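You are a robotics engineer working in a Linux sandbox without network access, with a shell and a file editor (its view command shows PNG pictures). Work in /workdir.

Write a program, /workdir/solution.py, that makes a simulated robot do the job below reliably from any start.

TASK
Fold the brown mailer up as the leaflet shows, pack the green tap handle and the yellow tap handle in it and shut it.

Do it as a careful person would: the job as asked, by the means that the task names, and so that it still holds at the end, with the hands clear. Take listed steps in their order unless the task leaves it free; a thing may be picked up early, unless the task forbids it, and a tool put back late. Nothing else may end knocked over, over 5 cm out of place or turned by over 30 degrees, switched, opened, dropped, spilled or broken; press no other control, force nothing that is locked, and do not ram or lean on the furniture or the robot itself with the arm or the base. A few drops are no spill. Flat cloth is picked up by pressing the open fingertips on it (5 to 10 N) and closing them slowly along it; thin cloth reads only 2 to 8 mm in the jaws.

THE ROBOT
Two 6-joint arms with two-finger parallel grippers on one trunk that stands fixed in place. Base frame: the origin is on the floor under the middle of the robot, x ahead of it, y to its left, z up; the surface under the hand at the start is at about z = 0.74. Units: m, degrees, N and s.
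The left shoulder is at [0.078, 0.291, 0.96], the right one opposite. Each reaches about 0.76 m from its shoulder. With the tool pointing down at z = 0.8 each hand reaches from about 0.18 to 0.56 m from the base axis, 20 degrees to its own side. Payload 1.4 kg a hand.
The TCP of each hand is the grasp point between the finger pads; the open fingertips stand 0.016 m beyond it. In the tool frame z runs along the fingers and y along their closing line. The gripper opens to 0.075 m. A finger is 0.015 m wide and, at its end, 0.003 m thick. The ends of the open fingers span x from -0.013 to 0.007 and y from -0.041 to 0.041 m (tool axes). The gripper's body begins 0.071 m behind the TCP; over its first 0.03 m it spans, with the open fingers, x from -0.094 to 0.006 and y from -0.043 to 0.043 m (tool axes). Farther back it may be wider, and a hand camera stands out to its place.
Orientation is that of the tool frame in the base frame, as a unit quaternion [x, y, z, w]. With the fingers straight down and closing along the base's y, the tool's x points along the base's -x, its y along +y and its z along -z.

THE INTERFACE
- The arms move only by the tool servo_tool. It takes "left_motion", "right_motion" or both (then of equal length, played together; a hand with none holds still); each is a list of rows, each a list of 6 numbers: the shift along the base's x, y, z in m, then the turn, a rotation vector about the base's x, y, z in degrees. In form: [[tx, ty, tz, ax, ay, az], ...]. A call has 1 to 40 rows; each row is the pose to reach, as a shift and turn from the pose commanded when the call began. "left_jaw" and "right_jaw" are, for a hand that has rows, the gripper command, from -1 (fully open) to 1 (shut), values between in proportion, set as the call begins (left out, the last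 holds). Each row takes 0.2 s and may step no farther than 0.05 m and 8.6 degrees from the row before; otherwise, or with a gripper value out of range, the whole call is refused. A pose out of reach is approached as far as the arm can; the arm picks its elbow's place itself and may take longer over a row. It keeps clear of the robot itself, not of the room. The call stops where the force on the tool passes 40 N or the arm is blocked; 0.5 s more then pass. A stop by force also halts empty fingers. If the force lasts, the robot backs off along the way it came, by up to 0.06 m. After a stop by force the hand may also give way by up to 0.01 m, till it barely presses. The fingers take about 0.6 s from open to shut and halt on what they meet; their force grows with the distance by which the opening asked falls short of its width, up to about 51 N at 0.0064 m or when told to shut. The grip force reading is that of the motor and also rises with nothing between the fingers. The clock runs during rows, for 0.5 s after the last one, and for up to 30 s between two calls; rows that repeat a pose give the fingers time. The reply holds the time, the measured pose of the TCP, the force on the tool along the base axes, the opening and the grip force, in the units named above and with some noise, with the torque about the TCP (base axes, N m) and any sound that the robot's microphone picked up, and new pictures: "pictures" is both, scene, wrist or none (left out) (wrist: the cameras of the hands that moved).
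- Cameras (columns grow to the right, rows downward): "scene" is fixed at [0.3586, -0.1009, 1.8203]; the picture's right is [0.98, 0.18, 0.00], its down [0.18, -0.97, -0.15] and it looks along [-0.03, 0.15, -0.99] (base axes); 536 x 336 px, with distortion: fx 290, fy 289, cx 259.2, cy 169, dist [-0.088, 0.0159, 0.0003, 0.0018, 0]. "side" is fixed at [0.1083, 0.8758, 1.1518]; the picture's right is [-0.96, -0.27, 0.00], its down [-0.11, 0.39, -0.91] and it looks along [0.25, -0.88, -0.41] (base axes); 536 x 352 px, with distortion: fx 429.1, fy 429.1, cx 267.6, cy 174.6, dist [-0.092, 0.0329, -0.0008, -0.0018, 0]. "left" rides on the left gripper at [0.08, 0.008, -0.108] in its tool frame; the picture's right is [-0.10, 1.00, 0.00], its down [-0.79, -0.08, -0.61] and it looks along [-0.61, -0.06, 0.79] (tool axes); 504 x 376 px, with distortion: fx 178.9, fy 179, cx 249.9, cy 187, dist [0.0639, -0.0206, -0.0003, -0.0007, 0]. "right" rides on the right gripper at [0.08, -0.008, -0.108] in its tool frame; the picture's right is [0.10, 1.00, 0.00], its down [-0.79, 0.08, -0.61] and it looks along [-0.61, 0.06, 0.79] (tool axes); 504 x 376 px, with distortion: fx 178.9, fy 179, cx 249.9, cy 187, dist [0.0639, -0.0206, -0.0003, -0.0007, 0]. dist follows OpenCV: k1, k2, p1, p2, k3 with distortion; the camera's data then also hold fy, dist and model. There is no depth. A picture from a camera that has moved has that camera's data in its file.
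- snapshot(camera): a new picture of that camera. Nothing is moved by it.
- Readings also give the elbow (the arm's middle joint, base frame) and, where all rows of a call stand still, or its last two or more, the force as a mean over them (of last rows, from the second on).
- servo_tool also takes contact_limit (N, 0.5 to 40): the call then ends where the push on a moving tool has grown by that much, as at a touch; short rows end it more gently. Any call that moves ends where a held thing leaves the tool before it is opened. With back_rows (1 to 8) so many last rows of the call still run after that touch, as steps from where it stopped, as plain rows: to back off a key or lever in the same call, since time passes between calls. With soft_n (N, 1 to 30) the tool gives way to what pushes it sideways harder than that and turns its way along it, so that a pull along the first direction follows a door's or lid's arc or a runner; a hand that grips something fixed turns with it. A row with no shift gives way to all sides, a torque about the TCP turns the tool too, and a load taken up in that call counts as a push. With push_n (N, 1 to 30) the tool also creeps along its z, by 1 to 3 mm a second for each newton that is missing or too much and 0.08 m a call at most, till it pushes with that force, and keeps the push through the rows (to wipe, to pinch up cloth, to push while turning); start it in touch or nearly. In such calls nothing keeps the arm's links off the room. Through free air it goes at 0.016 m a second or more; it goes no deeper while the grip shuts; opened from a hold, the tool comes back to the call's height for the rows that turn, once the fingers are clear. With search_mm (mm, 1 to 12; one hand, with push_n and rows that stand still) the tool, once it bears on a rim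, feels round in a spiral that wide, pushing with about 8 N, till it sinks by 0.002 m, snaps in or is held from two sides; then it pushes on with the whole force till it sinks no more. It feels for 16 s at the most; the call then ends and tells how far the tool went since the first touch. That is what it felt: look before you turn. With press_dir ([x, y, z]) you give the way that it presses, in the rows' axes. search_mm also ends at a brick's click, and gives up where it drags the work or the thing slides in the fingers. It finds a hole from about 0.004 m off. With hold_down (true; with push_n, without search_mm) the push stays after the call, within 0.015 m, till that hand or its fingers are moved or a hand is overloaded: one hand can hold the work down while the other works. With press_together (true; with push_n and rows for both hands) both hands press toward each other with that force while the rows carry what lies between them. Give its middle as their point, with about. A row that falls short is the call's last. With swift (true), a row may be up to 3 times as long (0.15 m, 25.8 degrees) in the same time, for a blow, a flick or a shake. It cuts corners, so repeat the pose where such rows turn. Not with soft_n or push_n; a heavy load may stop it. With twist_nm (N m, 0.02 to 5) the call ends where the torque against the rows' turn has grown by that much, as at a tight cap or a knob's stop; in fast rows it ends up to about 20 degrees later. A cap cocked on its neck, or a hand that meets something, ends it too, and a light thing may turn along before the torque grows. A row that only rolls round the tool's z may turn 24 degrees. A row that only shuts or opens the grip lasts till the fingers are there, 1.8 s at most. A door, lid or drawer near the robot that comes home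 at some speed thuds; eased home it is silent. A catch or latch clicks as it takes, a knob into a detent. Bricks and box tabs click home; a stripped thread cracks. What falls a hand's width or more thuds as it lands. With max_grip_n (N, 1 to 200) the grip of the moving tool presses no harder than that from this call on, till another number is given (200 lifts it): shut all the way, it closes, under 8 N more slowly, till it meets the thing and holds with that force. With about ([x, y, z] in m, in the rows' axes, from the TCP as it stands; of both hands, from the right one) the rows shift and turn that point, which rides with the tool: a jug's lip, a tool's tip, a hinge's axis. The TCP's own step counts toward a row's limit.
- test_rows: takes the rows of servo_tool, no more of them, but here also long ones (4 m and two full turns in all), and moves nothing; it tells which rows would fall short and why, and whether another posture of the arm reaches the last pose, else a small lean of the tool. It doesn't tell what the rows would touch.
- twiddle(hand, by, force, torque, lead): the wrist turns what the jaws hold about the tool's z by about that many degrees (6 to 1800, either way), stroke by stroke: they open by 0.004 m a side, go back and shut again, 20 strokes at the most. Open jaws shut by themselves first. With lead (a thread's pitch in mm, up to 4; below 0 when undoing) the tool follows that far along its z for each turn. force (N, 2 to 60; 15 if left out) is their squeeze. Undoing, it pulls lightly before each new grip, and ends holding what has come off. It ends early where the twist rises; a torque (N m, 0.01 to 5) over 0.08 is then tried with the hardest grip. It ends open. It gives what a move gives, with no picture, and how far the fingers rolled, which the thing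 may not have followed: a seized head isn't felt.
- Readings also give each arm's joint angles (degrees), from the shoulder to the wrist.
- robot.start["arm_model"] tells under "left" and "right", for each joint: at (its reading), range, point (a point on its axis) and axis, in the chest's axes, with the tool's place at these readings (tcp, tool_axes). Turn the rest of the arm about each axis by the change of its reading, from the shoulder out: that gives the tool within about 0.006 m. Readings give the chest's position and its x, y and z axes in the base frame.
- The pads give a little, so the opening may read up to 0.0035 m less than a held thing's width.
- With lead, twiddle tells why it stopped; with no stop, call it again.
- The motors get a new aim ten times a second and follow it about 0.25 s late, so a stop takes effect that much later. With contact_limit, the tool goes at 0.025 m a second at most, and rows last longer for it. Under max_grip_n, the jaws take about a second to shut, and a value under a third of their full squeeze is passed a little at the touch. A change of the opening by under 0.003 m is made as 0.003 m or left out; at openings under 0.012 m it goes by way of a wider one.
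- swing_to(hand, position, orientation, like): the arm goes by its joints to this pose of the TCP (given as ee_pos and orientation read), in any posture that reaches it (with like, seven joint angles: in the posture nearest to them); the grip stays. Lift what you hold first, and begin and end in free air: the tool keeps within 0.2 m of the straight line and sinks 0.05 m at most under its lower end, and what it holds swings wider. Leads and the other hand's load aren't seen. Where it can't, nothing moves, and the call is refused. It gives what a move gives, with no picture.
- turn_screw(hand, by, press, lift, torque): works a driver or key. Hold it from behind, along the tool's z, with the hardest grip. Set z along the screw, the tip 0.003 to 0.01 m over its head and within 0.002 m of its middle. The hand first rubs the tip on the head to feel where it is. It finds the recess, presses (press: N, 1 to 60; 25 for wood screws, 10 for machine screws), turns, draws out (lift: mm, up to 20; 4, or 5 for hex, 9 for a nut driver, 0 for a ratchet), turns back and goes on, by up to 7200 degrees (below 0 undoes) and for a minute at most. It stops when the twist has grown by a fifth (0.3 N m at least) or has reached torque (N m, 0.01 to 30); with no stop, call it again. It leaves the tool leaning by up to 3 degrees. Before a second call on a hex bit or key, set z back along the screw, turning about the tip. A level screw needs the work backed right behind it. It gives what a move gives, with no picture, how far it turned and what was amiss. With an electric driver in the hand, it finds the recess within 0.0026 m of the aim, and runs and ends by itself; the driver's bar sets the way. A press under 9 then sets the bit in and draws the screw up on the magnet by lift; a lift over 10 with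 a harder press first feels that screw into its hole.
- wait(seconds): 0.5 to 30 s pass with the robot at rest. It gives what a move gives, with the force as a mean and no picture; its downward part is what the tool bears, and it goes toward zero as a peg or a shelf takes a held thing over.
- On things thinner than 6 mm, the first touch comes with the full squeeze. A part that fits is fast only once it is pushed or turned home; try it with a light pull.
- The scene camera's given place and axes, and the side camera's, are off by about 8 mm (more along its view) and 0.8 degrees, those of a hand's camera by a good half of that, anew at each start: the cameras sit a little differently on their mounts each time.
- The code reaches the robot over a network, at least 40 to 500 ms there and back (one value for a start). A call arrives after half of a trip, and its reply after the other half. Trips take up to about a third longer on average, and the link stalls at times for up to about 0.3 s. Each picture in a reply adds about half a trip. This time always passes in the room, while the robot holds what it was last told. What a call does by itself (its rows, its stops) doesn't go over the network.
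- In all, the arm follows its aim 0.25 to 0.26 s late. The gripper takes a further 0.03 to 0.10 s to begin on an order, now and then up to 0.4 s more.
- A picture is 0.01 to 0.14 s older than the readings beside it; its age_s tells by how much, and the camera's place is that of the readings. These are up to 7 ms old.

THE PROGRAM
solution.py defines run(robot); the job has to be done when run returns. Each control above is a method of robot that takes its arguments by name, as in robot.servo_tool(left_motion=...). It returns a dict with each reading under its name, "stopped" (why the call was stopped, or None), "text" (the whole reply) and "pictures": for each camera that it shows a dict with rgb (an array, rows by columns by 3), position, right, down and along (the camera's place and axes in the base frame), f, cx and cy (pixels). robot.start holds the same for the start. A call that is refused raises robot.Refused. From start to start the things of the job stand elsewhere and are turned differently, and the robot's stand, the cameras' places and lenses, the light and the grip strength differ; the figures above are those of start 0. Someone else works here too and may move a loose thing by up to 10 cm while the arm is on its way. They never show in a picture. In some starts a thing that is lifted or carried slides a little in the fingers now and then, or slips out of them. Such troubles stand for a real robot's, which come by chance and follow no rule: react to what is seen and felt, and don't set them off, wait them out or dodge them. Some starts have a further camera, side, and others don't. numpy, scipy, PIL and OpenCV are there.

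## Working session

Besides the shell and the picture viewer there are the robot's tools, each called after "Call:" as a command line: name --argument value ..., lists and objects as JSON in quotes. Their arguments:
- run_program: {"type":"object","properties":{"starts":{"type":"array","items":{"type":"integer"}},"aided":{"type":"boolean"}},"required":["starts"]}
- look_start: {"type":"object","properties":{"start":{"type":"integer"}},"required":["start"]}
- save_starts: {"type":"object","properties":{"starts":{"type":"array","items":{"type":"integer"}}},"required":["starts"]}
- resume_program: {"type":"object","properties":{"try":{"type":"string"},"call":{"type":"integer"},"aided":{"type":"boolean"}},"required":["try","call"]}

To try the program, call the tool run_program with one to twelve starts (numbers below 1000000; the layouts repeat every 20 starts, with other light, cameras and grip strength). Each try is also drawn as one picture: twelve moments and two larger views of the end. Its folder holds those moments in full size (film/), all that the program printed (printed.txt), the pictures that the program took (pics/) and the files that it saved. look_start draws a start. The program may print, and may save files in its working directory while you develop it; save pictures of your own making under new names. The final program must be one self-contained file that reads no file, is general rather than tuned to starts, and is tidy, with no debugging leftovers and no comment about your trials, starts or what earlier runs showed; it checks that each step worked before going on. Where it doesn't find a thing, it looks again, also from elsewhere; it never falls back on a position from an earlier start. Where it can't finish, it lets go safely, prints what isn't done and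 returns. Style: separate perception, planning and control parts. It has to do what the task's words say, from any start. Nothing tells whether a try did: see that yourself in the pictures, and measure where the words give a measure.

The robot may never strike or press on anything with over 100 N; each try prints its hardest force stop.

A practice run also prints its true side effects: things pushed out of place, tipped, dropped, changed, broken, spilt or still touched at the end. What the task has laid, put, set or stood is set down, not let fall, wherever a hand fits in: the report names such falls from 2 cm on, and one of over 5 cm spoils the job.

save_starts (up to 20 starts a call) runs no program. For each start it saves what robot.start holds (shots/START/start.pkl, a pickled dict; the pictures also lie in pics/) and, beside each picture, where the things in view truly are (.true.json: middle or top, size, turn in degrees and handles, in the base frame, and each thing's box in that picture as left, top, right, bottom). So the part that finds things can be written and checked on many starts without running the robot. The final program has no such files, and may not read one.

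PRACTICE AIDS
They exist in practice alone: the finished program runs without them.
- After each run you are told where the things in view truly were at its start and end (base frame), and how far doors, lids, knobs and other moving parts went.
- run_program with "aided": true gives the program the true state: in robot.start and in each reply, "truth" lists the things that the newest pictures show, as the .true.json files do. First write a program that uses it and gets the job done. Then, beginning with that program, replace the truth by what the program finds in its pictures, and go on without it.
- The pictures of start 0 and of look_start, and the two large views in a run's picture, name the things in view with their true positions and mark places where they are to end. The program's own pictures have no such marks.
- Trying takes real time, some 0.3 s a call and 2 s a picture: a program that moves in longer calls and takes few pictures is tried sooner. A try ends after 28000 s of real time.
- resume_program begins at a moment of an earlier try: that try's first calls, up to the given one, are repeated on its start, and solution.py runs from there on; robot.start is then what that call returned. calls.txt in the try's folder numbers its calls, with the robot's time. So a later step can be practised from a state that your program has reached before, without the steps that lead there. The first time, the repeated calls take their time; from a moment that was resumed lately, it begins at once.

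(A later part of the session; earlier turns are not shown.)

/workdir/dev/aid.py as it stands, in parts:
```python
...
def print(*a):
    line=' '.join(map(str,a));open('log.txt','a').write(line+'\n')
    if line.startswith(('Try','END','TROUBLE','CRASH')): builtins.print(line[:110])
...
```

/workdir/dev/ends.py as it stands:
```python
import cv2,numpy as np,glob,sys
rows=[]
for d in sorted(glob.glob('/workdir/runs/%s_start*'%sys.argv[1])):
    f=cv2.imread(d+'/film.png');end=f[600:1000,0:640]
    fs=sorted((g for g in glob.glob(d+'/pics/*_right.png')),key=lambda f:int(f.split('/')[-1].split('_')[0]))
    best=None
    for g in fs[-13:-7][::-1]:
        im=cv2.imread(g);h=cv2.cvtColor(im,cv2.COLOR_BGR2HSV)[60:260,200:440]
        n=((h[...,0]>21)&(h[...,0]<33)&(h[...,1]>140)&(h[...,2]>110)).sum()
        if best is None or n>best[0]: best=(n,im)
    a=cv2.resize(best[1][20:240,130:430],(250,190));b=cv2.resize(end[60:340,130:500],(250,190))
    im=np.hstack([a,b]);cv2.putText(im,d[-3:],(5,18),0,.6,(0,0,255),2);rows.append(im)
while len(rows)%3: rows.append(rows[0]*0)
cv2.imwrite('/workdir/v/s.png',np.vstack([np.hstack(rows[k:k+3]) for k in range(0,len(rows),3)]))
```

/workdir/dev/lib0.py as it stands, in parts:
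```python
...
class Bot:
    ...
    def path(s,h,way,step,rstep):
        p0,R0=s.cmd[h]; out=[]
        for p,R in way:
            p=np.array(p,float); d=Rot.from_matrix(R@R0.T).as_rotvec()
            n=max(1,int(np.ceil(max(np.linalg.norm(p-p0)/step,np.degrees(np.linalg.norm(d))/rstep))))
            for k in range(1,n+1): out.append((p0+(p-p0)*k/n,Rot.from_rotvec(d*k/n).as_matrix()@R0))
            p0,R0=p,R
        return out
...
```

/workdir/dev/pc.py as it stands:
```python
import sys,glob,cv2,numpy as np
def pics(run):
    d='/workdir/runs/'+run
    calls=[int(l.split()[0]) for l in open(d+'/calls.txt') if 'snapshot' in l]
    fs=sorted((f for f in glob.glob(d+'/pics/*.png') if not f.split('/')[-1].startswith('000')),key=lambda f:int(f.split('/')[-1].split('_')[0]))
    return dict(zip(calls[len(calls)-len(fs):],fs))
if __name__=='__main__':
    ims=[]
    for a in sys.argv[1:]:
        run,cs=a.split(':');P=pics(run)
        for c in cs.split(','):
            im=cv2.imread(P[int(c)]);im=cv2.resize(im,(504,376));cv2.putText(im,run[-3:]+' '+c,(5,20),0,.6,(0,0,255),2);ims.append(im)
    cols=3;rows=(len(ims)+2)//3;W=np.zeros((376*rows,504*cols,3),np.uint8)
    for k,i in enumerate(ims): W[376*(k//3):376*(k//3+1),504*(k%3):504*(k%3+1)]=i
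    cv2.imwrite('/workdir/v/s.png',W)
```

Call:
run_program --starts '[810,830,850,870,890,800,801,802,803,804,805,806]'

```text
start 810: the program ran to its end; ended at 2036 s after 1151 calls; force stops 0; side effects: none; picture: runs/131_start810/film.png
truly, at the start (base frame, m): brown mailer middle [0.512, -0.14, 0.741], turned 118.0 degrees; green tap handle middle [0.699, 0.298, 0.749], turned -130.0 degrees; brown mailer inside top [0.508, -0.142, 0.743], turned 118.0 degrees; yellow tap handle middle [0.397, -0.43, 0.749], turned -70.0 degrees; brown mailer right inner wall middle [0.419, 0.038, 0.741], turned to -0.0 degrees (shut 90.0, open 0.0); brown mailer right back ear middle [0.384, -0.069, 0.741], turned to 0.0 degrees (shut 90.0, open 0.0); brown mailer right wall top middle [0.434, 0.009, 0.741], turned to -0.0 degrees (shut 90.0, open 0.0); brown mailer right lid wing middle [0.315, -0.114, 0.741], turned to 0.0 degrees (shut 90.0, open 0.0); brown mailer right outer wall middle [0.45, -0.021, 0.741], turned to -0.0 degrees (shut 90.0, open 0.0); brown mailer right front ear middle [0.527, 0.006, 0.741], turned to -0.0 degrees (shut 90.0, open 0.0); brown mailer lid middle [0.368, -0.215, 0.741], turned to -0.0 degrees (shut 90.0, open 0.0); brown mailer back wall middle [0.439, -0.178, 0.741], turned to -0.0 degrees (shut 90.0, open 0.0); brown mailer tuck flap middle [0.3, -0.251, 0.741], turned to -0.0 degrees (shut 90.0, open 0.0); brown mailer left lid wing middle [0.421, -0.316, 0.741], turned to 0.0 degrees (shut 90.0, open 0.0); brown mailer front wall middle [0.584, -0.102, 0.741], turned to 0.0 degrees (shut 90.0, open 0.0); brown mailer left back ear middle [0.497, -0.286, 0.741], turned to 0.0 degrees (shut 90.0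, open 0.0)
truly, at the end (base frame, m): brown mailer middle [0.369, -0.007, 0.741], turned -91.0 degrees; green tap handle middle [0.395, -0.008, 0.752], turned 89.0 degrees; brown mailer inside top [0.373, -0.008, 0.743], turned -91.0 degrees; yellow tap handle middle [0.346, -0.006, 0.752], turned 89.0 degrees
truly, parts that move: brown mailer right inner wall turns from 90 (shut) to 0 (open) degrees: -0 at the start, -0.1 to 110.9 on the way, 88.6 at the end; brown mailer right back ear turns from 90 (shut) to 0 (open) degrees: 0 at the start, -32.5 to 165.9 on the way, 89.5 at the end; brown mailer right wall top turns from 90 (shut) to 0 (open) degrees: -0 at the start, -0.1 to 99.7 on the way, 90.7 at the end; brown mailer right lid wing turns from 90 (shut) to 0 (open) degrees: 0 at the start, 0 to 172 on the way, 95.1 at the end; brown mailer right outer wall turns from 90 (shut) to 0 (open) degrees: -0 at the start, -0 to 90.4 on the way, 89.5 at the end; brown mailer right front ear turns from 90 (shut) to 0 (open) degrees: -0 at the start, -7.6 to 168 on the way, 89.4 at the end; brown mailer lid turns from 90 (shut) to 0 (open) degrees: -0 at the start, -74.1 to 91.5 on the way, 91.4 at the end; brown mailer back wall turns from 90 (shut) to 0 (open) degrees: -0 at the start, -0 to 148.1 on the way, 91.2 at the end
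The mailer is folded, packed and shut.

start 830: the program ran to its end; ended at 2096 s after 1120 calls; force stops 0; side effects: none; picture: runs/131_start830/film.png
truly, at the start (base frame, m): brown mailer middle [0.512, -0.14, 0.741], turned 118.0 degrees; green tap handle middle [0.699, 0.298, 0.749], turned -130.0 degrees; brown mailer inside top [0.508, -0.142, 0.743], turned 118.0 degrees; yellow tap handle middle [0.397, -0.43, 0.749], turned -70.0 degrees; brown mailer tuck flap middle [0.3, -0.251, 0.741], turned to -0.0 degrees (shut 90.0, open 0.0); brown mailer lid middle [0.368, -0.215, 0.741], turned to -0.0 degrees (shut 90.0, open 0.0); brown mailer right lid wing middle [0.315, -0.114, 0.741], turned to 0.0 degrees (shut 90.0, open 0.0); brown mailer left lid wing middle [0.421, -0.316, 0.741], turned to 0.0 degrees (shut 90.0, open 0.0); brown mailer back wall middle [0.439, -0.178, 0.741], turned to -0.0 degrees (shut 90.0, open 0.0); brown mailer right inner wall middle [0.419, 0.038, 0.741], turned to -0.0 degrees (shut 90.0, open 0.0); brown mailer right back ear middle [0.384, -0.069, 0.741], turned to 0.0 degrees (shut 90.0, open 0.0); brown mailer right wall top middle [0.434, 0.009, 0.741], turned to -0.0 degrees (shut 90.0, open 0.0); brown mailer right outer wall middle [0.45, -0.021, 0.741], turned to -0.0 degrees (shut 90.0, open 0.0); brown mailer left back ear middle [0.497, -0.286, 0.741], turned to 0.0 degrees (shut 90.0, open 0.0); brown mailer right front ear middle [0.527, 0.006, 0.741], turned to -0.0 degrees (shut 90.0, open 0.0); brown mailer left outer wall middle [0.574, -0.259, 0.741], turned to -0.0 degrees (shut 90.0, open 0.0)
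truly, at the end (base frame, m): brown mailer middle [0.37, -0.01, 0.741], turned -90.0 degrees; green tap handle middle [0.395, -0.011, 0.752], turned 91.0 degrees; brown mailer inside top [0.374, -0.01, 0.743], turned -90.0 degrees; yellow tap handle middle [0.346, -0.011, 0.752], turned 89.0 degrees
truly, parts that move: brown mailer tuck flap turns from 90 (shut) to 0 (open) degrees: -0 at the start, -5.8 to 118.3 on the way, 88.2 at the end; brown mailer lid turns from 90 (shut) to 0 (open) degrees: -0 at the start, -77.8 to 91.4 on the way, 91.4 at the end; brown mailer right lid wing turns from 90 (shut) to 0 (open) degrees: 0 at the start, -0.1 to 172 on the way, 95.7 at the end; brown mailer left lid wing turns from 90 (shut) to 0 (open) degrees: 0 at the start, 0 to 172 on the way, 95 at the end; brown mailer back wall turns from 90 (shut) to 0 (open) degrees: -0 at the start, -0 to 147.9 on the way, 91.2 at the end; brown mailer right inner wall turns from 90 (shut) to 0 (open) degrees: -0 at the start, -0.7 to 109.6 on the way, 88.8 at the end; brown mailer right back ear turns from 90 (shut) to 0 (open) degrees: 0 at the start, -33.1 to 161.7 on the way, 89.5 at the end; brown mailer right wall top turns from 90 (shut) to 0 (open) degrees: -0 at the start, -0.1 to 100 on the way, 90.5 at the end
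The mailer is folded, packed and shut.

start 850: the program ran to its end; ended at 1973 s after 1140 calls; force stops 0; side effects: none; picture: runs/131_start850/film.png
truly, at the start (base frame, m): brown mailer middle [0.512, -0.14, 0.741], turned 118.0 degrees; green tap handle middle [0.699, 0.298, 0.749], turned -130.0 degrees; brown mailer inside top [0.508, -0.142, 0.743], turned 118.0 degrees; yellow tap handle middle [0.397, -0.43, 0.749], turned -70.0 degrees; brown mailer left lid wing middle [0.421, -0.316, 0.741], turned to 0.0 degrees (shut 90.0, open 0.0); brown mailer tuck flap middle [0.3, -0.251, 0.741], turned to -0.0 degrees (shut 90.0, open 0.0); brown mailer lid middle [0.368, -0.215, 0.741], turned to -0.0 degrees (shut 90.0, open 0.0); brown mailer left back ear middle [0.497, -0.286, 0.741], turned to 0.0 degrees (shut 90.0, open 0.0); brown mailer back wall middle [0.439, -0.178, 0.741], turned to -0.0 degrees (shut 90.0, open 0.0); brown mailer right lid wing middle [0.315, -0.114, 0.741], turned to 0.0 degrees (shut 90.0, open 0.0); brown mailer left outer wall middle [0.574, -0.259, 0.741], turned to -0.0 degrees (shut 90.0, open 0.0); brown mailer right back ear middle [0.384, -0.069, 0.741], turned to 0.0 degrees (shut 90.0, open 0.0); brown mailer left wall top middle [0.59, -0.289, 0.741], turned to -0.0 degrees (shut 90.0, open 0.0); brown mailer left inner wall middle [0.605, -0.318, 0.741], turned to -0.0 degrees (shut 90.0, open 0.0); brown mailer right outer wall middle [0.45, -0.021, 0.741], turned to -0.0 degrees (shut 90.0, open 0.0); brown mailer left front ear middle [0.64, -0.211, 0.741], turned to -0.0 degrees (shut 90.0, open 0.0)
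truly, at the end (base frame, m): brown mailer middle [0.367, -0.009, 0.741], turned -90.0 degrees; green tap handle middle [0.394, -0.009, 0.752], turned 90.0 degrees; brown mailer inside top [0.371, -0.009, 0.743], turned -90.0 degrees; yellow tap handle middle [0.346, -0.01, 0.752], turned 89.0 degrees
truly, parts that move: brown mailer left lid wing turns from 90 (shut) to 0 (open) degrees: 0 at the start, 0 to 172 on the way, 93.4 at the end; brown mailer tuck flap turns from 90 (shut) to 0 (open) degrees: -0 at the start, -6 to 115.8 on the way, 88.1 at the end; brown mailer lid turns from 90 (shut) to 0 (open) degrees: -0 at the start, -77.4 to 91.4 on the way, 91.4 at the end; brown mailer left back ear turns from 90 (shut) to 0 (open) degrees: 0 at the start, -40 to 165.4 on the way, 89.5 at the end; brown mailer back wall turns from 90 (shut) to 0 (open) degrees: -0 at the start, -0 to 149.7 on the way, 91.2 at the end; brown mailer right lid wing turns from 90 (shut) to 0 (open) degrees: 0 at the start, 0 to 172 on the way, 93.3 at the end; brown mailer left outer wall turns from 90 (shut) to 0 (open) degrees: -0 at the start, -0 to 90.4 on the way, 89.5 at the end; brown mailer right back ear turns from 90 (shut) to 0 (open) degrees: 0 at the start, -40 to 165.1 on the way, 89.5 at the end
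The mailer is folded, packed and shut.

start 870: the program ran to its end; ended at 2359 s after 1226 calls; force stops 0; side effects: none; picture: runs/131_start870/film.png
truly, at the start (base frame, m): brown mailer middle [0.512, -0.14, 0.741], turned 118.0 degrees; green tap handle middle [0.699, 0.298, 0.749], turned -130.0 degrees; brown mailer inside top [0.508, -0.142, 0.743], turned 118.0 degrees; yellow tap handle middle [0.397, -0.43, 0.749], turned -70.0 degrees; brown mailer lid middle [0.368, -0.215, 0.741], turned to -0.0 degrees (shut 90.0, open 0.0); brown mailer tuck flap middle [0.3, -0.251, 0.741], turned to -0.0 degrees (shut 90.0, open 0.0); brown mailer right lid wing middle [0.315, -0.114, 0.741], turned to 0.0 degrees (shut 90.0, open 0.0); brown mailer back wall middle [0.439, -0.178, 0.741], turned to -0.0 degrees (shut 90.0, open 0.0); brown mailer left lid wing middle [0.421, -0.316, 0.741], turned to 0.0 degrees (shut 90.0, open 0.0); brown mailer right back ear middle [0.384, -0.069, 0.741], turned to 0.0 degrees (shut 90.0, open 0.0); brown mailer left back ear middle [0.497, -0.286, 0.741], turned to 0.0 degrees (shut 90.0, open 0.0); brown mailer right outer wall middle [0.45, -0.021, 0.741], turned to -0.0 degrees (shut 90.0, open 0.0); brown mailer right wall top middle [0.434, 0.009, 0.741], turned to -0.0 degrees (shut 90.0, open 0.0); brown mailer left outer wall middle [0.574, -0.259, 0.741], turned to -0.0 degrees (shut 90.0, open 0.0); brown mailer right inner wall middle [0.419, 0.038, 0.741], turned to -0.0 degrees (shut 90.0, open 0.0); brown mailer left wall top middle [0.59, -0.289, 0.741], turned to -0.0 degrees (shut 90.0, open 0.0)
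truly, at the end (base frame, m): brown mailer middle [0.367, -0.01, 0.741], turned -91.0 degrees; green tap handle middle [0.384, -0.01, 0.752], turned 90.0 degrees; brown mailer inside top [0.371, -0.01, 0.743], turned -91.0 degrees; yellow tap handle middle [0.346, -0.01, 0.752], turned -92.0 degrees
truly, parts that move: brown mailer lid turns from 90 (shut) to 0 (open) degrees: -0 at the start, -74.9 to 91.4 on the way, 91.4 at the end; brown mailer tuck flap turns from 90 (shut) to 0 (open) degrees: -0 at the start, -6 to 121.6 on the way, 88.2 at the end; brown mailer right lid wing turns from 90 (shut) to 0 (open) degrees: 0 at the start, 0 to 172 on the way, 94.8 at the end; brown mailer back wall turns from 90 (shut) to 0 (open) degrees: -0 at the start, -0 to 146.2 on the way, 91.2 at the end; brown mailer left lid wing turns from 90 (shut) to 0 (open) degrees: 0 at the start, 0 to 172 on the way, 94.8 at the end; brown mailer right back ear turns from 90 (shut) to 0 (open) degrees: 0 at the start, -27.7 to 168.2 on the way, 89.5 at the end; brown mailer left back ear turns from 90 (shut) to 0 (open) degrees: 0 at the start, -27.7 to 167.4 on the way, 89.5 at the end; brown mailer right outer wall turns from 90 (shut) to 0 (open) degrees: -0 at the start, -0 to 90.4 on the way, 89.6 at the end
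Try 1 to pack the handles: the yellow handle has slipped out of the fingers.
Try 2 to pack the handles: the yellow handle has slipped out of the fingers.
The mailer is folded, packed and shut.

start 890: the program ran to its end; ended at 2105 s after 1093 calls; force stops 0; side effects: none; picture: runs/131_start890/film.png
truly, at the start (base frame, m): brown mailer middle [0.512, -0.14, 0.741], turned 118.0 degrees; green tap handle middle [0.699, 0.298, 0.749], turned -130.0 degrees; brown mailer inside top [0.508, -0.142, 0.743], turned 118.0 degrees; yellow tap handle middle [0.397, -0.43, 0.749], turned -70.0 degrees; brown mailer tuck flap middle [0.3, -0.251, 0.741], turned to -0.0 degrees (shut 90.0, open 0.0); brown mailer lid middle [0.368, -0.215, 0.741], turned to -0.0 degrees (shut 90.0, open 0.0); brown mailer right lid wing middle [0.315, -0.114, 0.741], turned to 0.0 degrees (shut 90.0, open 0.0); brown mailer left lid wing middle [0.421, -0.316, 0.741], turned to 0.0 degrees (shut 90.0, open 0.0); brown mailer back wall middle [0.439, -0.178, 0.741], turned to -0.0 degrees (shut 90.0, open 0.0); brown mailer right back ear middle [0.384, -0.069, 0.741], turned to 0.0 degrees (shut 90.0, open 0.0); brown mailer left back ear middle [0.497, -0.286, 0.741], turned to 0.0 degrees (shut 90.0, open 0.0); brown mailer right outer wall middle [0.45, -0.021, 0.741], turned to -0.0 degrees (shut 90.0, open 0.0); brown mailer left outer wall middle [0.574, -0.259, 0.741], turned to -0.0 degrees (shut 90.0, open 0.0); brown mailer right wall top middle [0.434, 0.009, 0.741], turned to -0.0 degrees (shut 90.0, open 0.0); brown mailer left wall top middle [0.59, -0.289, 0.741], turned to -0.0 degrees (shut 90.0, open 0.0); brown mailer right inner wall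 middle [0.419, 0.038, 0.741], turned to -0.0 degrees (shut 90.0, open 0.0)
truly, at the end (base frame, m): brown mailer middle [0.368, -0.009, 0.741], turned -91.0 degrees; green tap handle middle [0.394, -0.012, 0.752], turned 89.0 degrees; brown mailer inside top [0.372, -0.009, 0.743], turned -91.0 degrees; yellow tap handle middle [0.346, -0.01, 0.752], turned 89.0 degrees
truly, parts that move: brown mailer tuck flap turns from 90 (shut) to 0 (open) degrees: -0 at the start, -6.2 to 115.7 on the way, 88.1 at the end; brown mailer lid turns from 90 (shut) to 0 (open) degrees: -0 at the start, -76.3 to 91.5 on the way, 91.4 at the end; brown mailer right lid wing turns from 90 (shut) to 0 (open) degrees: 0 at the start, -0.1 to 172 on the way, 95.3 at the end; brown mailer left lid wing turns from 90 (shut) to 0 (open) degrees: 0 at the start, 0 to 172 on the way, 95 at the end; brown mailer back wall turns from 90 (shut) to 0 (open) degrees: -0 at the start, -0 to 148.3 on the way, 91.2 at the end; brown mailer right back ear turns from 90 (shut) to 0 (open) degrees: 0 at the start, -34.2 to 164.7 on the way, 89.5 at the end; brown mailer left back ear turns from 90 (shut) to 0 (open) degrees: 0 at the start, -34.2 to 163.5 on the way, 89.5 at the end; brown mailer right outer wall turns from 90 (shut) to 0 (open) degrees: -0 at the start, -0 to 90.4 on the way, 89.5 at the end
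The mailer is folded, packed and shut.

start 800: the program ran to its end; ended at 1892 s after 992 calls; force stops 0; side effects: none; picture: runs/131_start800/film.png
truly, at the start (base frame, m): brown mailer middle [0.266, 0.028, 0.741], turned -76.0 degrees; green tap handle middle [0.395, 0.402, 0.749], turned 145.0 degrees; brown mailer inside top [0.27, 0.029, 0.743], turned -76.0 degrees; yellow tap handle middle [0.473, -0.235, 0.749], turned -28.0 degrees; brown mailer right outer wall middle [0.3, -0.102, 0.741], turned to -0.0 degrees (shut 90.0, open 0.0); brown mailer left lid wing middle [0.395, 0.179, 0.741], turned to 0.0 degrees (shut 90.0, open 0.0); brown mailer right wall top middle [0.308, -0.135, 0.741], turned to -0.0 degrees (shut 90.0, open 0.0); brown mailer right back ear middle [0.375, -0.071, 0.741], turned to 0.0 degrees (shut 90.0, open 0.0); brown mailer right inner wall middle [0.317, -0.167, 0.741], turned to -0.0 degrees (shut 90.0, open 0.0); brown mailer left back ear middle [0.314, 0.166, 0.741], turned to 0.0 degrees (shut 90.0, open 0.0); brown mailer right front ear middle [0.219, -0.111, 0.741], turned to -0.0 degrees (shut 90.0, open 0.0); brown mailer right lid wing middle [0.452, -0.042, 0.741], turned to 0.0 degrees (shut 90.0, open 0.0); brown mailer back wall middle [0.346, 0.048, 0.741], turned to -0.0 degrees (shut 90.0, open 0.0); brown mailer lid middle [0.424, 0.068, 0.741], turned to -0.0 degrees (shut 90.0, open 0.0); brown mailer left outer wall middle [0.233, 0.157, 0.741], turned to -0.0 degrees (shut 90.0, open 0.0); brown mailer left wall top middle [0.225, 0.19, 0.741], turned to -0.0 degrees (shut 90.0, open 0.0)
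truly, at the end (base frame, m): brown mailer middle [0.347, -0.034, 0.741], turned -87.0 degrees; green tap handle middle [0.367, -0.035, 0.752], turned 89.0 degrees; brown mailer inside top [0.351, -0.034, 0.743], turned -87.0 degrees; yellow tap handle middle [0.324, -0.033, 0.752], turned 93.0 degrees; brown mailer right wall top middle [0.352, -0.134, 0.803], turned to 90.4 degrees (shut 90.0, open 0.0); brown mailer right outer wall middle [0.352, -0.137, 0.772], turned to 89.5 degrees (shut 90.0, open 0.0); brown mailer right inner wall middle [0.352, -0.13, 0.773], turned to 88.9 degrees (shut 90.0, open 0.0)
truly, parts that move: brown mailer right outer wall turns from 90 (shut) to 0 (open) degrees: -0 at the start, -0 to 90.4 on the way, 89.5 at the end; brown mailer left lid wing turns from 90 (shut) to 0 (open) degrees: 0 at the start, -0.1 to 172 on the way, 95.5 at the end; brown mailer right wall top turns from 90 (shut) to 0 (open) degrees: -0 at the start, -0.1 to 99.9 on the way, 90.4 at the end; brown mailer right back ear turns from 90 (shut) to 0 (open) degrees: 0 at the start, -29 to 163.2 on the way, 89.5 at the end; brown mailer right inner wall turns from 90 (shut) to 0 (open) degrees: -0 at the start, -0 to 111.2 on the way, 88.9 at the end; brown mailer left back ear turns from 90 (shut) to 0 (open) degrees: 0 at the start, -29 to 169.7 on the way, 89.5 at the end; brown mailer right front ear turns from 90 (shut) to 0 (open) degrees: -0 at the start, -8.8 to 169.7 on the way, 89.4 at the end; brown mailer right lid wing turns from 90 (shut) to 0 (open) degrees: 0 at the start, -0.1 to 172 on the way, 95.5 at the end
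Try 1 to shut the lid: the crease of the lid stands at 56 degrees.
The mailer is folded, packed and shut.

start 801: the program ran to its end; ended at 1518 s after 904 calls; force stops 0; side effects: none; picture: runs/131_start801/film.png
truly, at the start (base frame, m): brown mailer middle [0.283, -0.032, 0.741], turned -88.0 degrees; green tap handle middle [0.378, 0.335, 0.749], turned -87.0 degrees; brown mailer inside top [0.287, -0.032, 0.743], turned -88.0 degrees; yellow tap handle middle [0.343, -0.287, 0.749], turned -179.0 degrees; brown mailer right back ear middle [0.367, -0.152, 0.741], turned to 0.0 degrees (shut 90.0, open 0.0); brown mailer left outer wall middle [0.28, 0.102, 0.741], turned to -0.0 degrees (shut 90.0, open 0.0); brown mailer right wall top middle [0.288, -0.2, 0.741], turned to -0.0 degrees (shut 90.0, open 0.0); brown mailer left back ear middle [0.36, 0.093, 0.741], turned to 0.0 degrees (shut 90.0, open 0.0); brown mailer right outer wall middle [0.287, -0.166, 0.741], turned to -0.0 degrees (shut 90.0, open 0.0); brown mailer right inner wall middle [0.289, -0.232, 0.741], turned to -0.0 degrees (shut 90.0, open 0.0); brown mailer left wall top middle [0.279, 0.136, 0.741], turned to -0.0 degrees (shut 90.0, open 0.0); brown mailer left inner wall middle [0.278, 0.169, 0.741], turned to -0.0 degrees (shut 90.0, open 0.0); brown mailer right lid wing middle [0.449, -0.142, 0.741], turned to 0.0 degrees (shut 90.0, open 0.0); brown mailer left front ear middle [0.199, 0.088, 0.741], turned to -0.0 degrees (shut 90.0, open 0.0); brown mailer back wall middle [0.365, -0.029, 0.741], turned to -0.0 degrees (shut 90.0, open 0.0); brown mailer left lid wing middle [0.442, 0.087, 0.741], turned to 0.0 degrees (shut 90.0, open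 0.0)
truly, at the end (base frame, m): brown mailer middle [0.356, 0.008, 0.741], turned -88.0 degrees; green tap handle middle [0.382, 0.01, 0.752], turned -84.0 degrees; brown mailer inside top [0.36, 0.008, 0.743], turned -88.0 degrees; yellow tap handle middle [0.334, 0.007, 0.752], turned -88.0 degrees
truly, parts that move: brown mailer right back ear turns from 90 (shut) to 0 (open) degrees: 0 at the start, -21.3 to 165.6 on the way, 89.5 at the end; brown mailer left outer wall turns from 90 (shut) to 0 (open) degrees: -0 at the start, -0 to 90.4 on the way, 89.5 at the end; brown mailer right wall top turns from 90 (shut) to 0 (open) degrees: -0 at the start, -0.1 to 99.5 on the way, 89.8 at the end; brown mailer left back ear turns from 90 (shut) to 0 (open) degrees: 0 at the start, -21.3 to 167 on the way, 89.5 at the end; brown mailer right outer wall turns from 90 (shut) to 0 (open) degrees: -0 at the start, -0 to 90.4 on the way, 89.5 at the end; brown mailer right inner wall turns from 90 (shut) to 0 (open) degrees: -0 at the start, -0.2 to 111 on the way, 89.5 at the end; brown mailer left wall top turns from 90 (shut) to 0 (open) degrees: -0 at the start, -0 to 99.3 on the way, 89.2 at the end; brown mailer left inner wall turns from 90 (shut) to 0 (open) degrees: -0 at the start, -0 to 112.5 on the way, 90.1 at the end
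The mailer is folded, packed and shut.

start 802: the program ran to its end; ended at 1820 s after 1035 calls; force stops 0; side effects: none; picture: runs/131_start802/film.png
truly, at the start (base frame, m): brown mailer middle [0.292, 0.077, 0.741], turned -116.0 degrees; green tap handle middle [0.539, 0.387, 0.749], turned -50.0 degrees; brown mailer inside top [0.295, 0.075, 0.743], turned -116.0 degrees; yellow tap handle middle [0.473, -0.218, 0.749], turned -41.0 degrees; brown mailer left front ear middle [0.272, 0.222, 0.741], turned to -0.0 degrees (shut 90.0, open 0.0); brown mailer left inner wall middle [0.378, 0.258, 0.741], turned to -0.0 degrees (shut 90.0, open 0.0); brown mailer left wall top middle [0.364, 0.228, 0.741], turned to -0.0 degrees (shut 90.0, open 0.0); brown mailer right inner wall middle [0.205, -0.104, 0.741], turned to -0.0 degrees (shut 90.0, open 0.0); brown mailer left outer wall middle [0.35, 0.198, 0.741], turned to -0.0 degrees (shut 90.0, open 0.0); brown mailer right lid wing middle [0.389, -0.096, 0.741], turned to 0.0 degrees (shut 90.0, open 0.0); brown mailer right wall top middle [0.219, -0.074, 0.741], turned to -0.0 degrees (shut 90.0, open 0.0); brown mailer right back ear middle [0.311, -0.068, 0.741], turned to 0.0 degrees (shut 90.0, open 0.0); brown mailer right outer wall middle [0.234, -0.044, 0.741], turned to -0.0 degrees (shut 90.0, open 0.0)
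truly, at the end (base frame, m): brown mailer middle [0.353, -0.006, 0.741], turned -89.0 degrees; green tap handle middle [0.379, -0.006, 0.752], turned -89.0 degrees; brown mailer inside top [0.357, -0.006, 0.743], turned -89.0 degrees; yellow tap handle middle [0.33, -0.007, 0.752], turned 90.0 degrees
truly, parts that move: brown mailer left front ear turns from 90 (shut) to 0 (open) degrees: -0 at the start, -10.7 to 172 on the way, 89.4 at the end; brown mailer left inner wall turns from 90 (shut) to 0 (open) degrees: -0 at the start, -0.6 to 111.2 on the way, 89.5 at the end; brown mailer left wall top turns from 90 (shut) to 0 (open) degrees: -0 at the start, -0.1 to 100 on the way, 89.8 at the end; brown mailer right inner wall turns from 90 (shut) to 0 (open) degrees: -0 at the start, -0.1 to 111.4 on the way, 89.5 at the end; brown mailer left outer wall turns from 90 (shut) to 0 (open) degrees: -0 at the start, -0 to 90.4 on the way, 89.5 at the end; brown mailer right lid wing turns from 90 (shut) to 0 (open) degrees: 0 at the start, 0 to 172 on the way, 94.3 at the end; brown mailer right wall top turns from 90 (shut) to 0 (open) degrees: -0 at the start, -0.1 to 99.8 on the way, 89.8 at the end; brown mailer right back ear turns from 90 (shut) to 0 (open) degrees: 0 at the start, -26.2 to 164.3 on the way, 89.5 at the end
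Try 1 to square the blank up: the mailer does not follow the fingertips.
The mailer is folded, packed and shut.

start 803: the program ran to its end; ended at 1616 s after 923 calls; force stops 0; side effects: none; picture: runs/131_start803/film.png
truly, at the start (base frame, m): brown mailer middle [0.368, 0.042, 0.741], turned -90.0 degrees; green tap handle middle [0.475, 0.423, 0.749], turned -91.0 degrees; brown mailer inside top [0.372, 0.042, 0.743], turned -90.0 degrees; yellow tap handle middle [0.566, -0.192, 0.749], turned -173.0 degrees; brown mailer left wall top middle [0.368, 0.21, 0.741], turned to -0.0 degrees (shut 90.0, open 0.0); brown mailer left inner wall middle [0.368, 0.243, 0.741], turned to -0.0 degrees (shut 90.0, open 0.0); brown mailer left outer wall middle [0.368, 0.176, 0.741], turned to -0.0 degrees (shut 90.0, open 0.0); brown mailer left back ear middle [0.449, 0.165, 0.741], turned to 0.0 degrees (shut 90.0, open 0.0); brown mailer left front ear middle [0.287, 0.165, 0.741], turned to -0.0 degrees (shut 90.0, open 0.0); brown mailer left lid wing middle [0.531, 0.157, 0.741], turned to 0.0 degrees (shut 90.0, open 0.0); brown mailer back wall middle [0.45, 0.042, 0.741], turned to -0.0 degrees (shut 90.0, open 0.0); brown mailer front wall middle [0.286, 0.042, 0.741], turned to 0.0 degrees (shut 90.0, open 0.0); brown mailer lid middle [0.531, 0.042, 0.741], turned to -0.0 degrees (shut 90.0, open 0.0); brown mailer tuck flap middle [0.607, 0.042, 0.741], turned to -0.0 degrees (shut 90.0, open 0.0); brown mailer right back ear middle [0.449, -0.08, 0.741], turned to 0.0 degrees (shut 90.0, open 0.0); brown mailer right front ear middle [0.288, -0.08, 0.741], turned to -0.0 degrees (shut 90.0, open 0.0)
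truly, at the end (base frame, m): brown mailer middle [0.358, 0.002, 0.741], turned -87.0 degrees; green tap handle middle [0.374, 0.006, 0.752], turned -87.0 degrees; brown mailer inside top [0.362, 0.002, 0.743], turned -87.0 degrees; yellow tap handle middle [0.336, 0.0, 0.752], turned -87.0 degrees
truly, parts that move: brown mailer left wall top turns from 90 (shut) to 0 (open) degrees: -0 at the start, -0.1 to 98.3 on the way, 89.5 at the end; brown mailer left inner wall turns from 90 (shut) to 0 (open) degrees: -0 at the start, -0 to 111.5 on the way, 89.8 at the end; brown mailer left outer wall turns from 90 (shut) to 0 (open) degrees: -0 at the start, -0 to 90.4 on the way, 89.5 at the end; brown mailer left back ear turns from 90 (shut) to 0 (open) degrees: 0 at the start, -19.5 to 163.9 on the way, 89.5 at the end; brown mailer left front ear turns from 90 (shut) to 0 (open) degrees: -0 at the start, -8.5 to 172 on the way, 89.4 at the end; brown mailer left lid wing turns from 90 (shut) to 0 (open) degrees: 0 at the start, 0 to 172 on the way, 93.8 at the end; brown mailer back wall turns from 90 (shut) to 0 (open) degrees: -0 at the start, -0.1 to 143.6 on the way, 91.2 at the end; brown mailer front wall turns from 90 (shut) to 0 (open) degrees: 0 at the start, 0 to 139.1 on the way, 89.2 at the end
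Try 1 to pack the handles: the yellow handle has slipped out of the fingers.
The mailer is folded, packed and shut.

start 804: the program ran to its end; ended at 1692 s after 906 calls; force stops 0; side effects: none; picture: runs/131_start804/film.png
truly, at the start (base frame, m): brown mailer middle [0.332, 0.04, 0.741], turned -73.0 degrees; green tap handle middle [0.463, 0.34, 0.749], turned 37.0 degrees; brown mailer inside top [0.336, 0.041, 0.743], turned -73.0 degrees; yellow tap handle middle [0.452, -0.186, 0.749], turned 13.0 degrees; brown mailer left inner wall middle [0.273, 0.232, 0.741], turned to -0.0 degrees (shut 90.0, open 0.0); brown mailer right inner wall middle [0.391, -0.152, 0.741], turned to -0.0 degrees (shut 90.0, open 0.0); brown mailer left wall top middle [0.283, 0.201, 0.741], turned to -0.0 degrees (shut 90.0, open 0.0); brown mailer right wall top middle [0.381, -0.12, 0.741], turned to -0.0 degrees (shut 90.0, open 0.0); brown mailer right front ear middle [0.291, -0.101, 0.741], turned to -0.0 degrees (shut 90.0, open 0.0); brown mailer left outer wall middle [0.292, 0.168, 0.741], turned to -0.0 degrees (shut 90.0, open 0.0); brown mailer left back ear middle [0.373, 0.181, 0.741], turned to 0.0 degrees (shut 90.0, open 0.0); brown mailer right outer wall middle [0.371, -0.088, 0.741], turned to -0.0 degrees (shut 90.0, open 0.0)
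truly, at the end (base frame, m): brown mailer middle [0.351, 0.002, 0.741], turned -89.0 degrees; green tap handle middle [0.377, 0.002, 0.752], turned -90.0 degrees; brown mailer inside top [0.355, 0.002, 0.743], turned -89.0 degrees; yellow tap handle middle [0.328, 0.001, 0.752], turned 90.0 degrees
truly, parts that move: brown mailer left inner wall turns from 90 (shut) to 0 (open) degrees: -0 at the start, -0.6 to 110.2 on the way, 88.7 at the end; brown mailer right inner wall turns from 90 (shut) to 0 (open) degrees: -0 at the start, -0.1 to 112 on the way, 88.6 at the end; brown mailer left wall top turns from 90 (shut) to 0 (open) degrees: -0 at the start, -0 to 99.9 on the way, 90.6 at the end; brown mailer right wall top turns from 90 (shut) to 0 (open) degrees: -0 at the start, -0.1 to 99.9 on the way, 90.7 at the end; brown mailer right front ear turns from 90 (shut) to 0 (open) degrees: -0 at the start, -13.2 to 166.7 on the way, 89.4 at the end; brown mailer left outer wall turns from 90 (shut) to 0 (open) degrees: -0 at the start, -0 to 90.4 on the way, 89.5 at the end; brown mailer left back ear turns from 90 (shut) to 0 (open) degrees: 0 at the start, -25.6 to 165.7 on the way, 89.5 at the end; brown mailer right outer wall turns from 90 (shut) to 0 (open) degrees: -0 at the start, -0 to 90.4 on the way, 89.5 at the end
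The mailer is folded, packed and shut.

start 805: the program ran to its end; ended at 1620 s after 899 calls; force stops 0; side effects: none; picture: runs/131_start805/film.png
truly, at the start (base frame, m): brown mailer middle [0.272, 0.016, 0.741], turned -91.0 degrees; green tap handle middle [0.482, 0.293, 0.749], turned -106.0 degrees; brown mailer inside top [0.276, 0.016, 0.743], turned -91.0 degrees; yellow tap handle middle [0.277, -0.461, 0.749], turned -99.0 degrees; brown mailer left back ear middle [0.354, 0.137, 0.741], turned to 0.0 degrees (shut 90.0, open 0.0); brown mailer back wall middle [0.354, 0.015, 0.741], turned to -0.0 degrees (shut 90.0, open 0.0); brown mailer left outer wall middle [0.274, 0.15, 0.741], turned to -0.0 degrees (shut 90.0, open 0.0); brown mailer left wall top middle [0.274, 0.183, 0.741], turned to -0.0 degrees (shut 90.0, open 0.0); brown mailer left lid wing middle [0.436, 0.128, 0.741], turned to 0.0 degrees (shut 90.0, open 0.0); brown mailer lid middle [0.434, 0.014, 0.741], turned to -0.0 degrees (shut 90.0, open 0.0); brown mailer left inner wall middle [0.275, 0.216, 0.741], turned to -0.0 degrees (shut 90.0, open 0.0); brown mailer right inner wall middle [0.269, -0.185, 0.741], turned to -0.0 degrees (shut 90.0, open 0.0); brown mailer left front ear middle [0.193, 0.139, 0.741], turned to -0.0 degrees (shut 90.0, open 0.0); brown mailer right wall top middle [0.27, -0.152, 0.741], turned to -0.0 degrees (shut 90.0, open 0.0); brown mailer front wall middle [0.19, 0.017, 0.741], turned to 0.0 degrees (shut 90.0, open 0.0); brown mailer right back ear middle [0.351, -0.108, 0.741], turned to 0.0 degrees (shut 90.0, open 0.0)
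truly, at the end (base frame, m): brown mailer middle [0.369, 0.001, 0.741], turned -89.0 degrees; green tap handle middle [0.395, -0.002, 0.752], turned -90.0 degrees; brown mailer inside top [0.373, 0.001, 0.743], turned -89.0 degrees; yellow tap handle middle [0.346, 0.001, 0.752], turned 90.0 degrees
truly, parts that move: brown mailer left back ear turns from 90 (shut) to 0 (open) degrees: 0 at the start, -27.3 to 167 on the way, 89.5 at the end; brown mailer back wall turns from 90 (shut) to 0 (open) degrees: -0 at the start, -0 to 146.3 on the way, 91.2 at the end; brown mailer left outer wall turns from 90 (shut) to 0 (open) degrees: -0 at the start, -0 to 90.4 on the way, 89.5 at the end; brown mailer left wall top turns from 90 (shut) to 0 (open) degrees: -0 at the start, -0 to 99.9 on the way, 90 at the end; brown mailer left lid wing turns from 90 (shut) to 0 (open) degrees: 0 at the start, -0.1 to 172 on the way, 95.9 at the end; brown mailer lid turns from 90 (shut) to 0 (open) degrees: -0 at the start, -73.2 to 91.4 on the way, 91.4 at the end; brown mailer left inner wall turns from 90 (shut) to 0 (open) degrees: -0 at the start, -0.6 to 110.9 on the way, 89.3 at the end; brown mailer right inner wall turns from 90 (shut) to 0 (open) degrees: -0 at the start, -0 to 112 on the way, 89.3 at the end
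The mailer is folded, packed and shut.

start 806: the program ran to its end; ended at 1828 s after 1003 calls; force stops 0; side effects: none; picture: runs/131_start806/film.png
truly, at the start (base frame, m): brown mailer middle [0.267, -0.107, 0.741], turned -93.0 degrees; green tap handle middle [0.508, 0.257, 0.749], turned 135.0 degrees; brown mailer inside top [0.271, -0.107, 0.743], turned -93.0 degrees; yellow tap handle middle [0.408, -0.404, 0.749], turned -19.0 degrees; brown mailer right back ear middle [0.341, -0.234, 0.741], turned to 0.0 degrees (shut 90.0, open 0.0); brown mailer right lid wing middle [0.423, -0.23, 0.741], turned to 0.0 degrees (shut 90.0, open 0.0); brown mailer right wall top middle [0.258, -0.275, 0.741], turned to -0.0 degrees (shut 90.0, open 0.0); brown mailer right outer wall middle [0.26, -0.241, 0.741], turned to -0.0 degrees (shut 90.0, open 0.0); brown mailer right inner wall middle [0.256, -0.307, 0.741], turned to -0.0 degrees (shut 90.0, open 0.0); brown mailer back wall middle [0.35, -0.112, 0.741], turned to -0.0 degrees (shut 90.0, open 0.0); brown mailer lid middle [0.43, -0.116, 0.741], turned to -0.0 degrees (shut 90.0, open 0.0); brown mailer right front ear middle [0.18, -0.225, 0.741], turned to -0.0 degrees (shut 90.0, open 0.0); brown mailer tuck flap middle [0.506, -0.12, 0.741], turned to -0.0 degrees (shut 90.0, open 0.0); brown mailer front wall middle [0.186, -0.102, 0.741], turned to 0.0 degrees (shut 90.0, open 0.0); brown mailer left lid wing middle [0.436, -0.002, 0.741], turned to 0.0 degrees (shut 90.0, open 0.0); brown mailer left back ear middle [0.355, 0.011, 0.741], turned to 0.0 degrees (shut 90.0, open 0.0)
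truly, at the end (base frame, m): brown mailer middle [0.366, -0.007, 0.741], turned -90.0 degrees; green tap handle middle [0.393, -0.01, 0.752], turned 90.0 degrees; brown mailer inside top [0.37, -0.007, 0.743], turned -90.0 degrees; yellow tap handle middle [0.345, -0.007, 0.752], turned 89.0 degrees
truly, parts that move: brown mailer right back ear turns from 90 (shut) to 0 (open) degrees: 0 at the start, -26.1 to 164.8 on the way, 89.5 at the end; brown mailer right lid wing turns from 90 (shut) to 0 (open) degrees: 0 at the start, 0 to 172 on the way, 95.1 at the end; brown mailer right wall top turns from 90 (shut) to 0 (open) degrees: -0 at the start, -0.1 to 99.6 on the way, 91.2 at the end; brown mailer right outer wall turns from 90 (shut) to 0 (open) degrees: -0 at the start, -0 to 90.4 on the way, 89.5 at the end; brown mailer right inner wall turns from 90 (shut) to 0 (open) degrees: -0 at the start, -1.5 to 110 on the way, 88.1 at the end; brown mailer back wall turns from 90 (shut) to 0 (open) degrees: -0 at the start, -0 to 145.9 on the way, 91.2 at the end; brown mailer lid turns from 90 (shut) to 0 (open) degrees: -0 at the start, -71 to 91.4 on the way, 91.4 at the end; brown mailer right front ear turns from 90 (shut) to 0 (open) degrees: -0 at the start, -0.5 to 170.4 on the way, 89.4 at the end
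The mailer is folded, packed and shut.
```

```bash
cd /workdir && python3 dev/ends.py 131; ls runs/131_start800/film
```

```text
00_0s.png
01_130s.png
02_469s.png
03_738s.png
04_1005s.png
05_1177s.png
06_1324s.png
07_1571s.png
08_1663s.png
09_1723s.png
10_1823s.png
11_1892s.png
```

View /workdir/v/s.png

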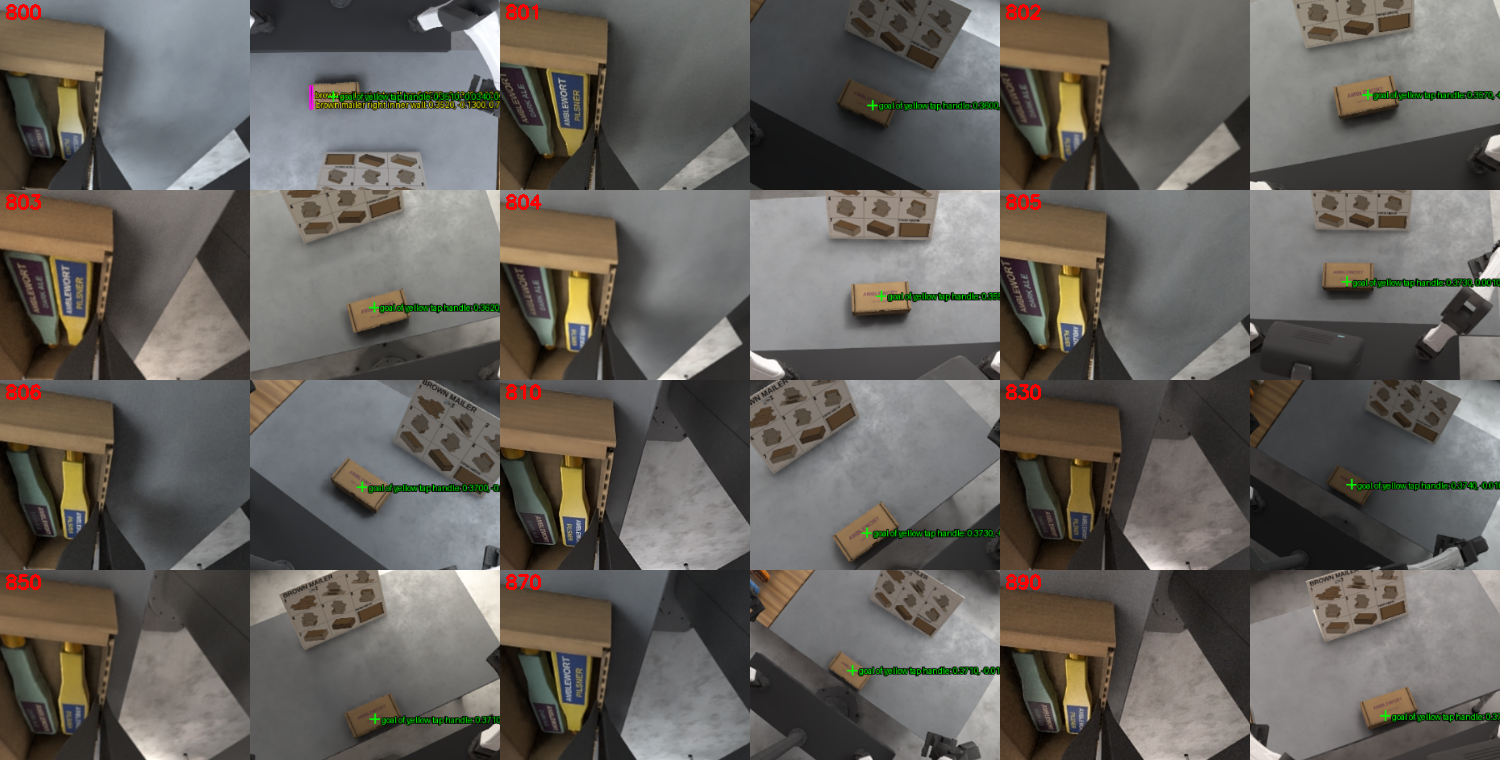

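View /workdir/runs/131_start800/film.png

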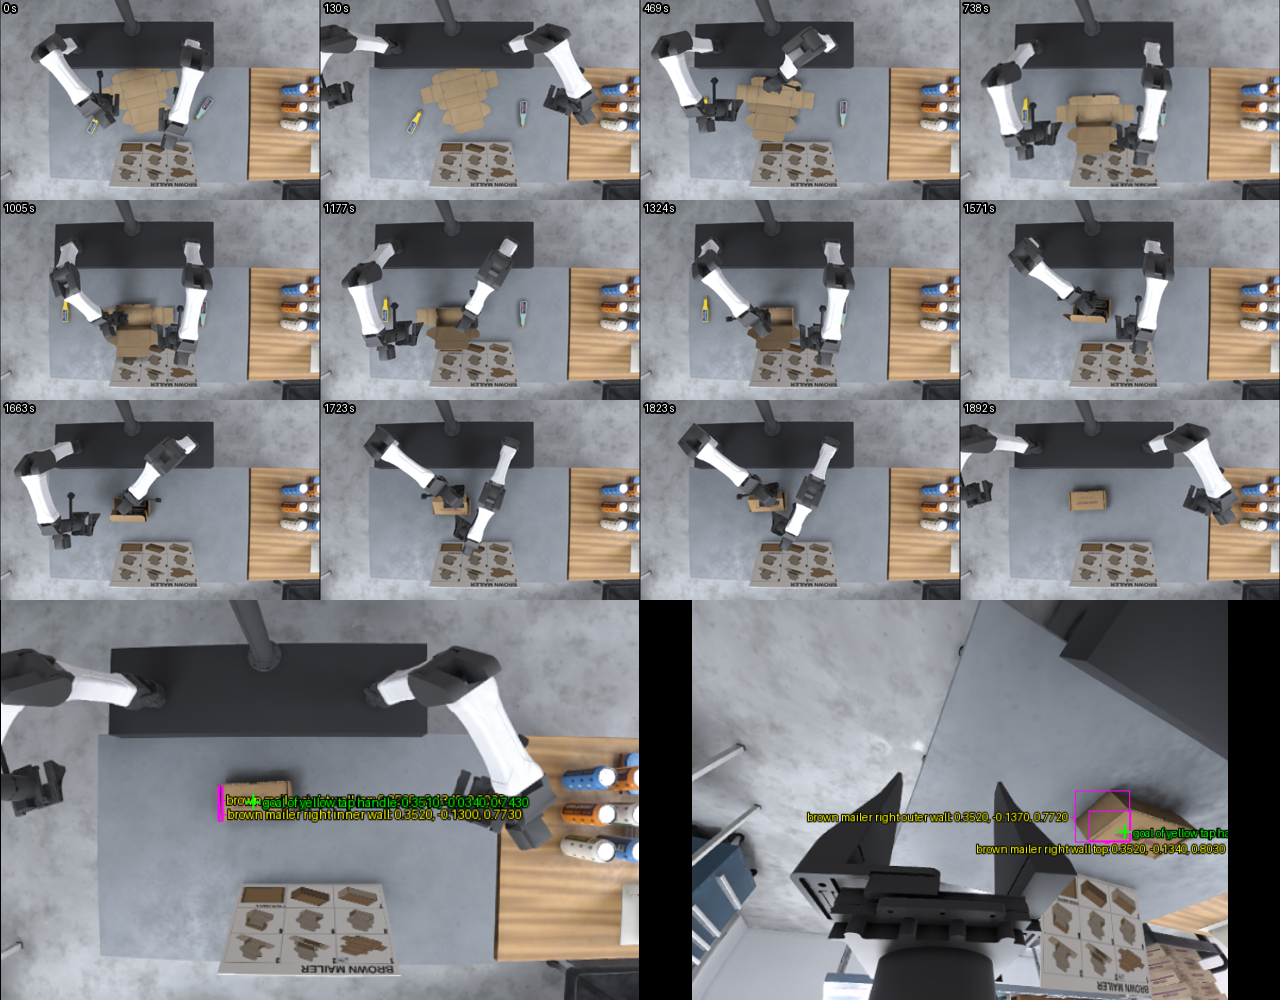

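```bash
cd /workdir && cmp solution.py dev/pure_131.py && python3 - <<'E'
import sys; sys.path.insert(0,'dev')
from pc import pics
import os
a=[]
for r in ('131_start800','131_start802','131_start803'):
    P=pics(r); ks=sorted(P)[-3:]
    a.append(r+':'+','.join(map(str,ks)))
print(a); os.system('python3 dev/pc.py '+' '.join(a))
E
```

```text
['131_start800:988,989,990', '131_start802:1030,1031,1032', '131_start803:918,919,920']
```

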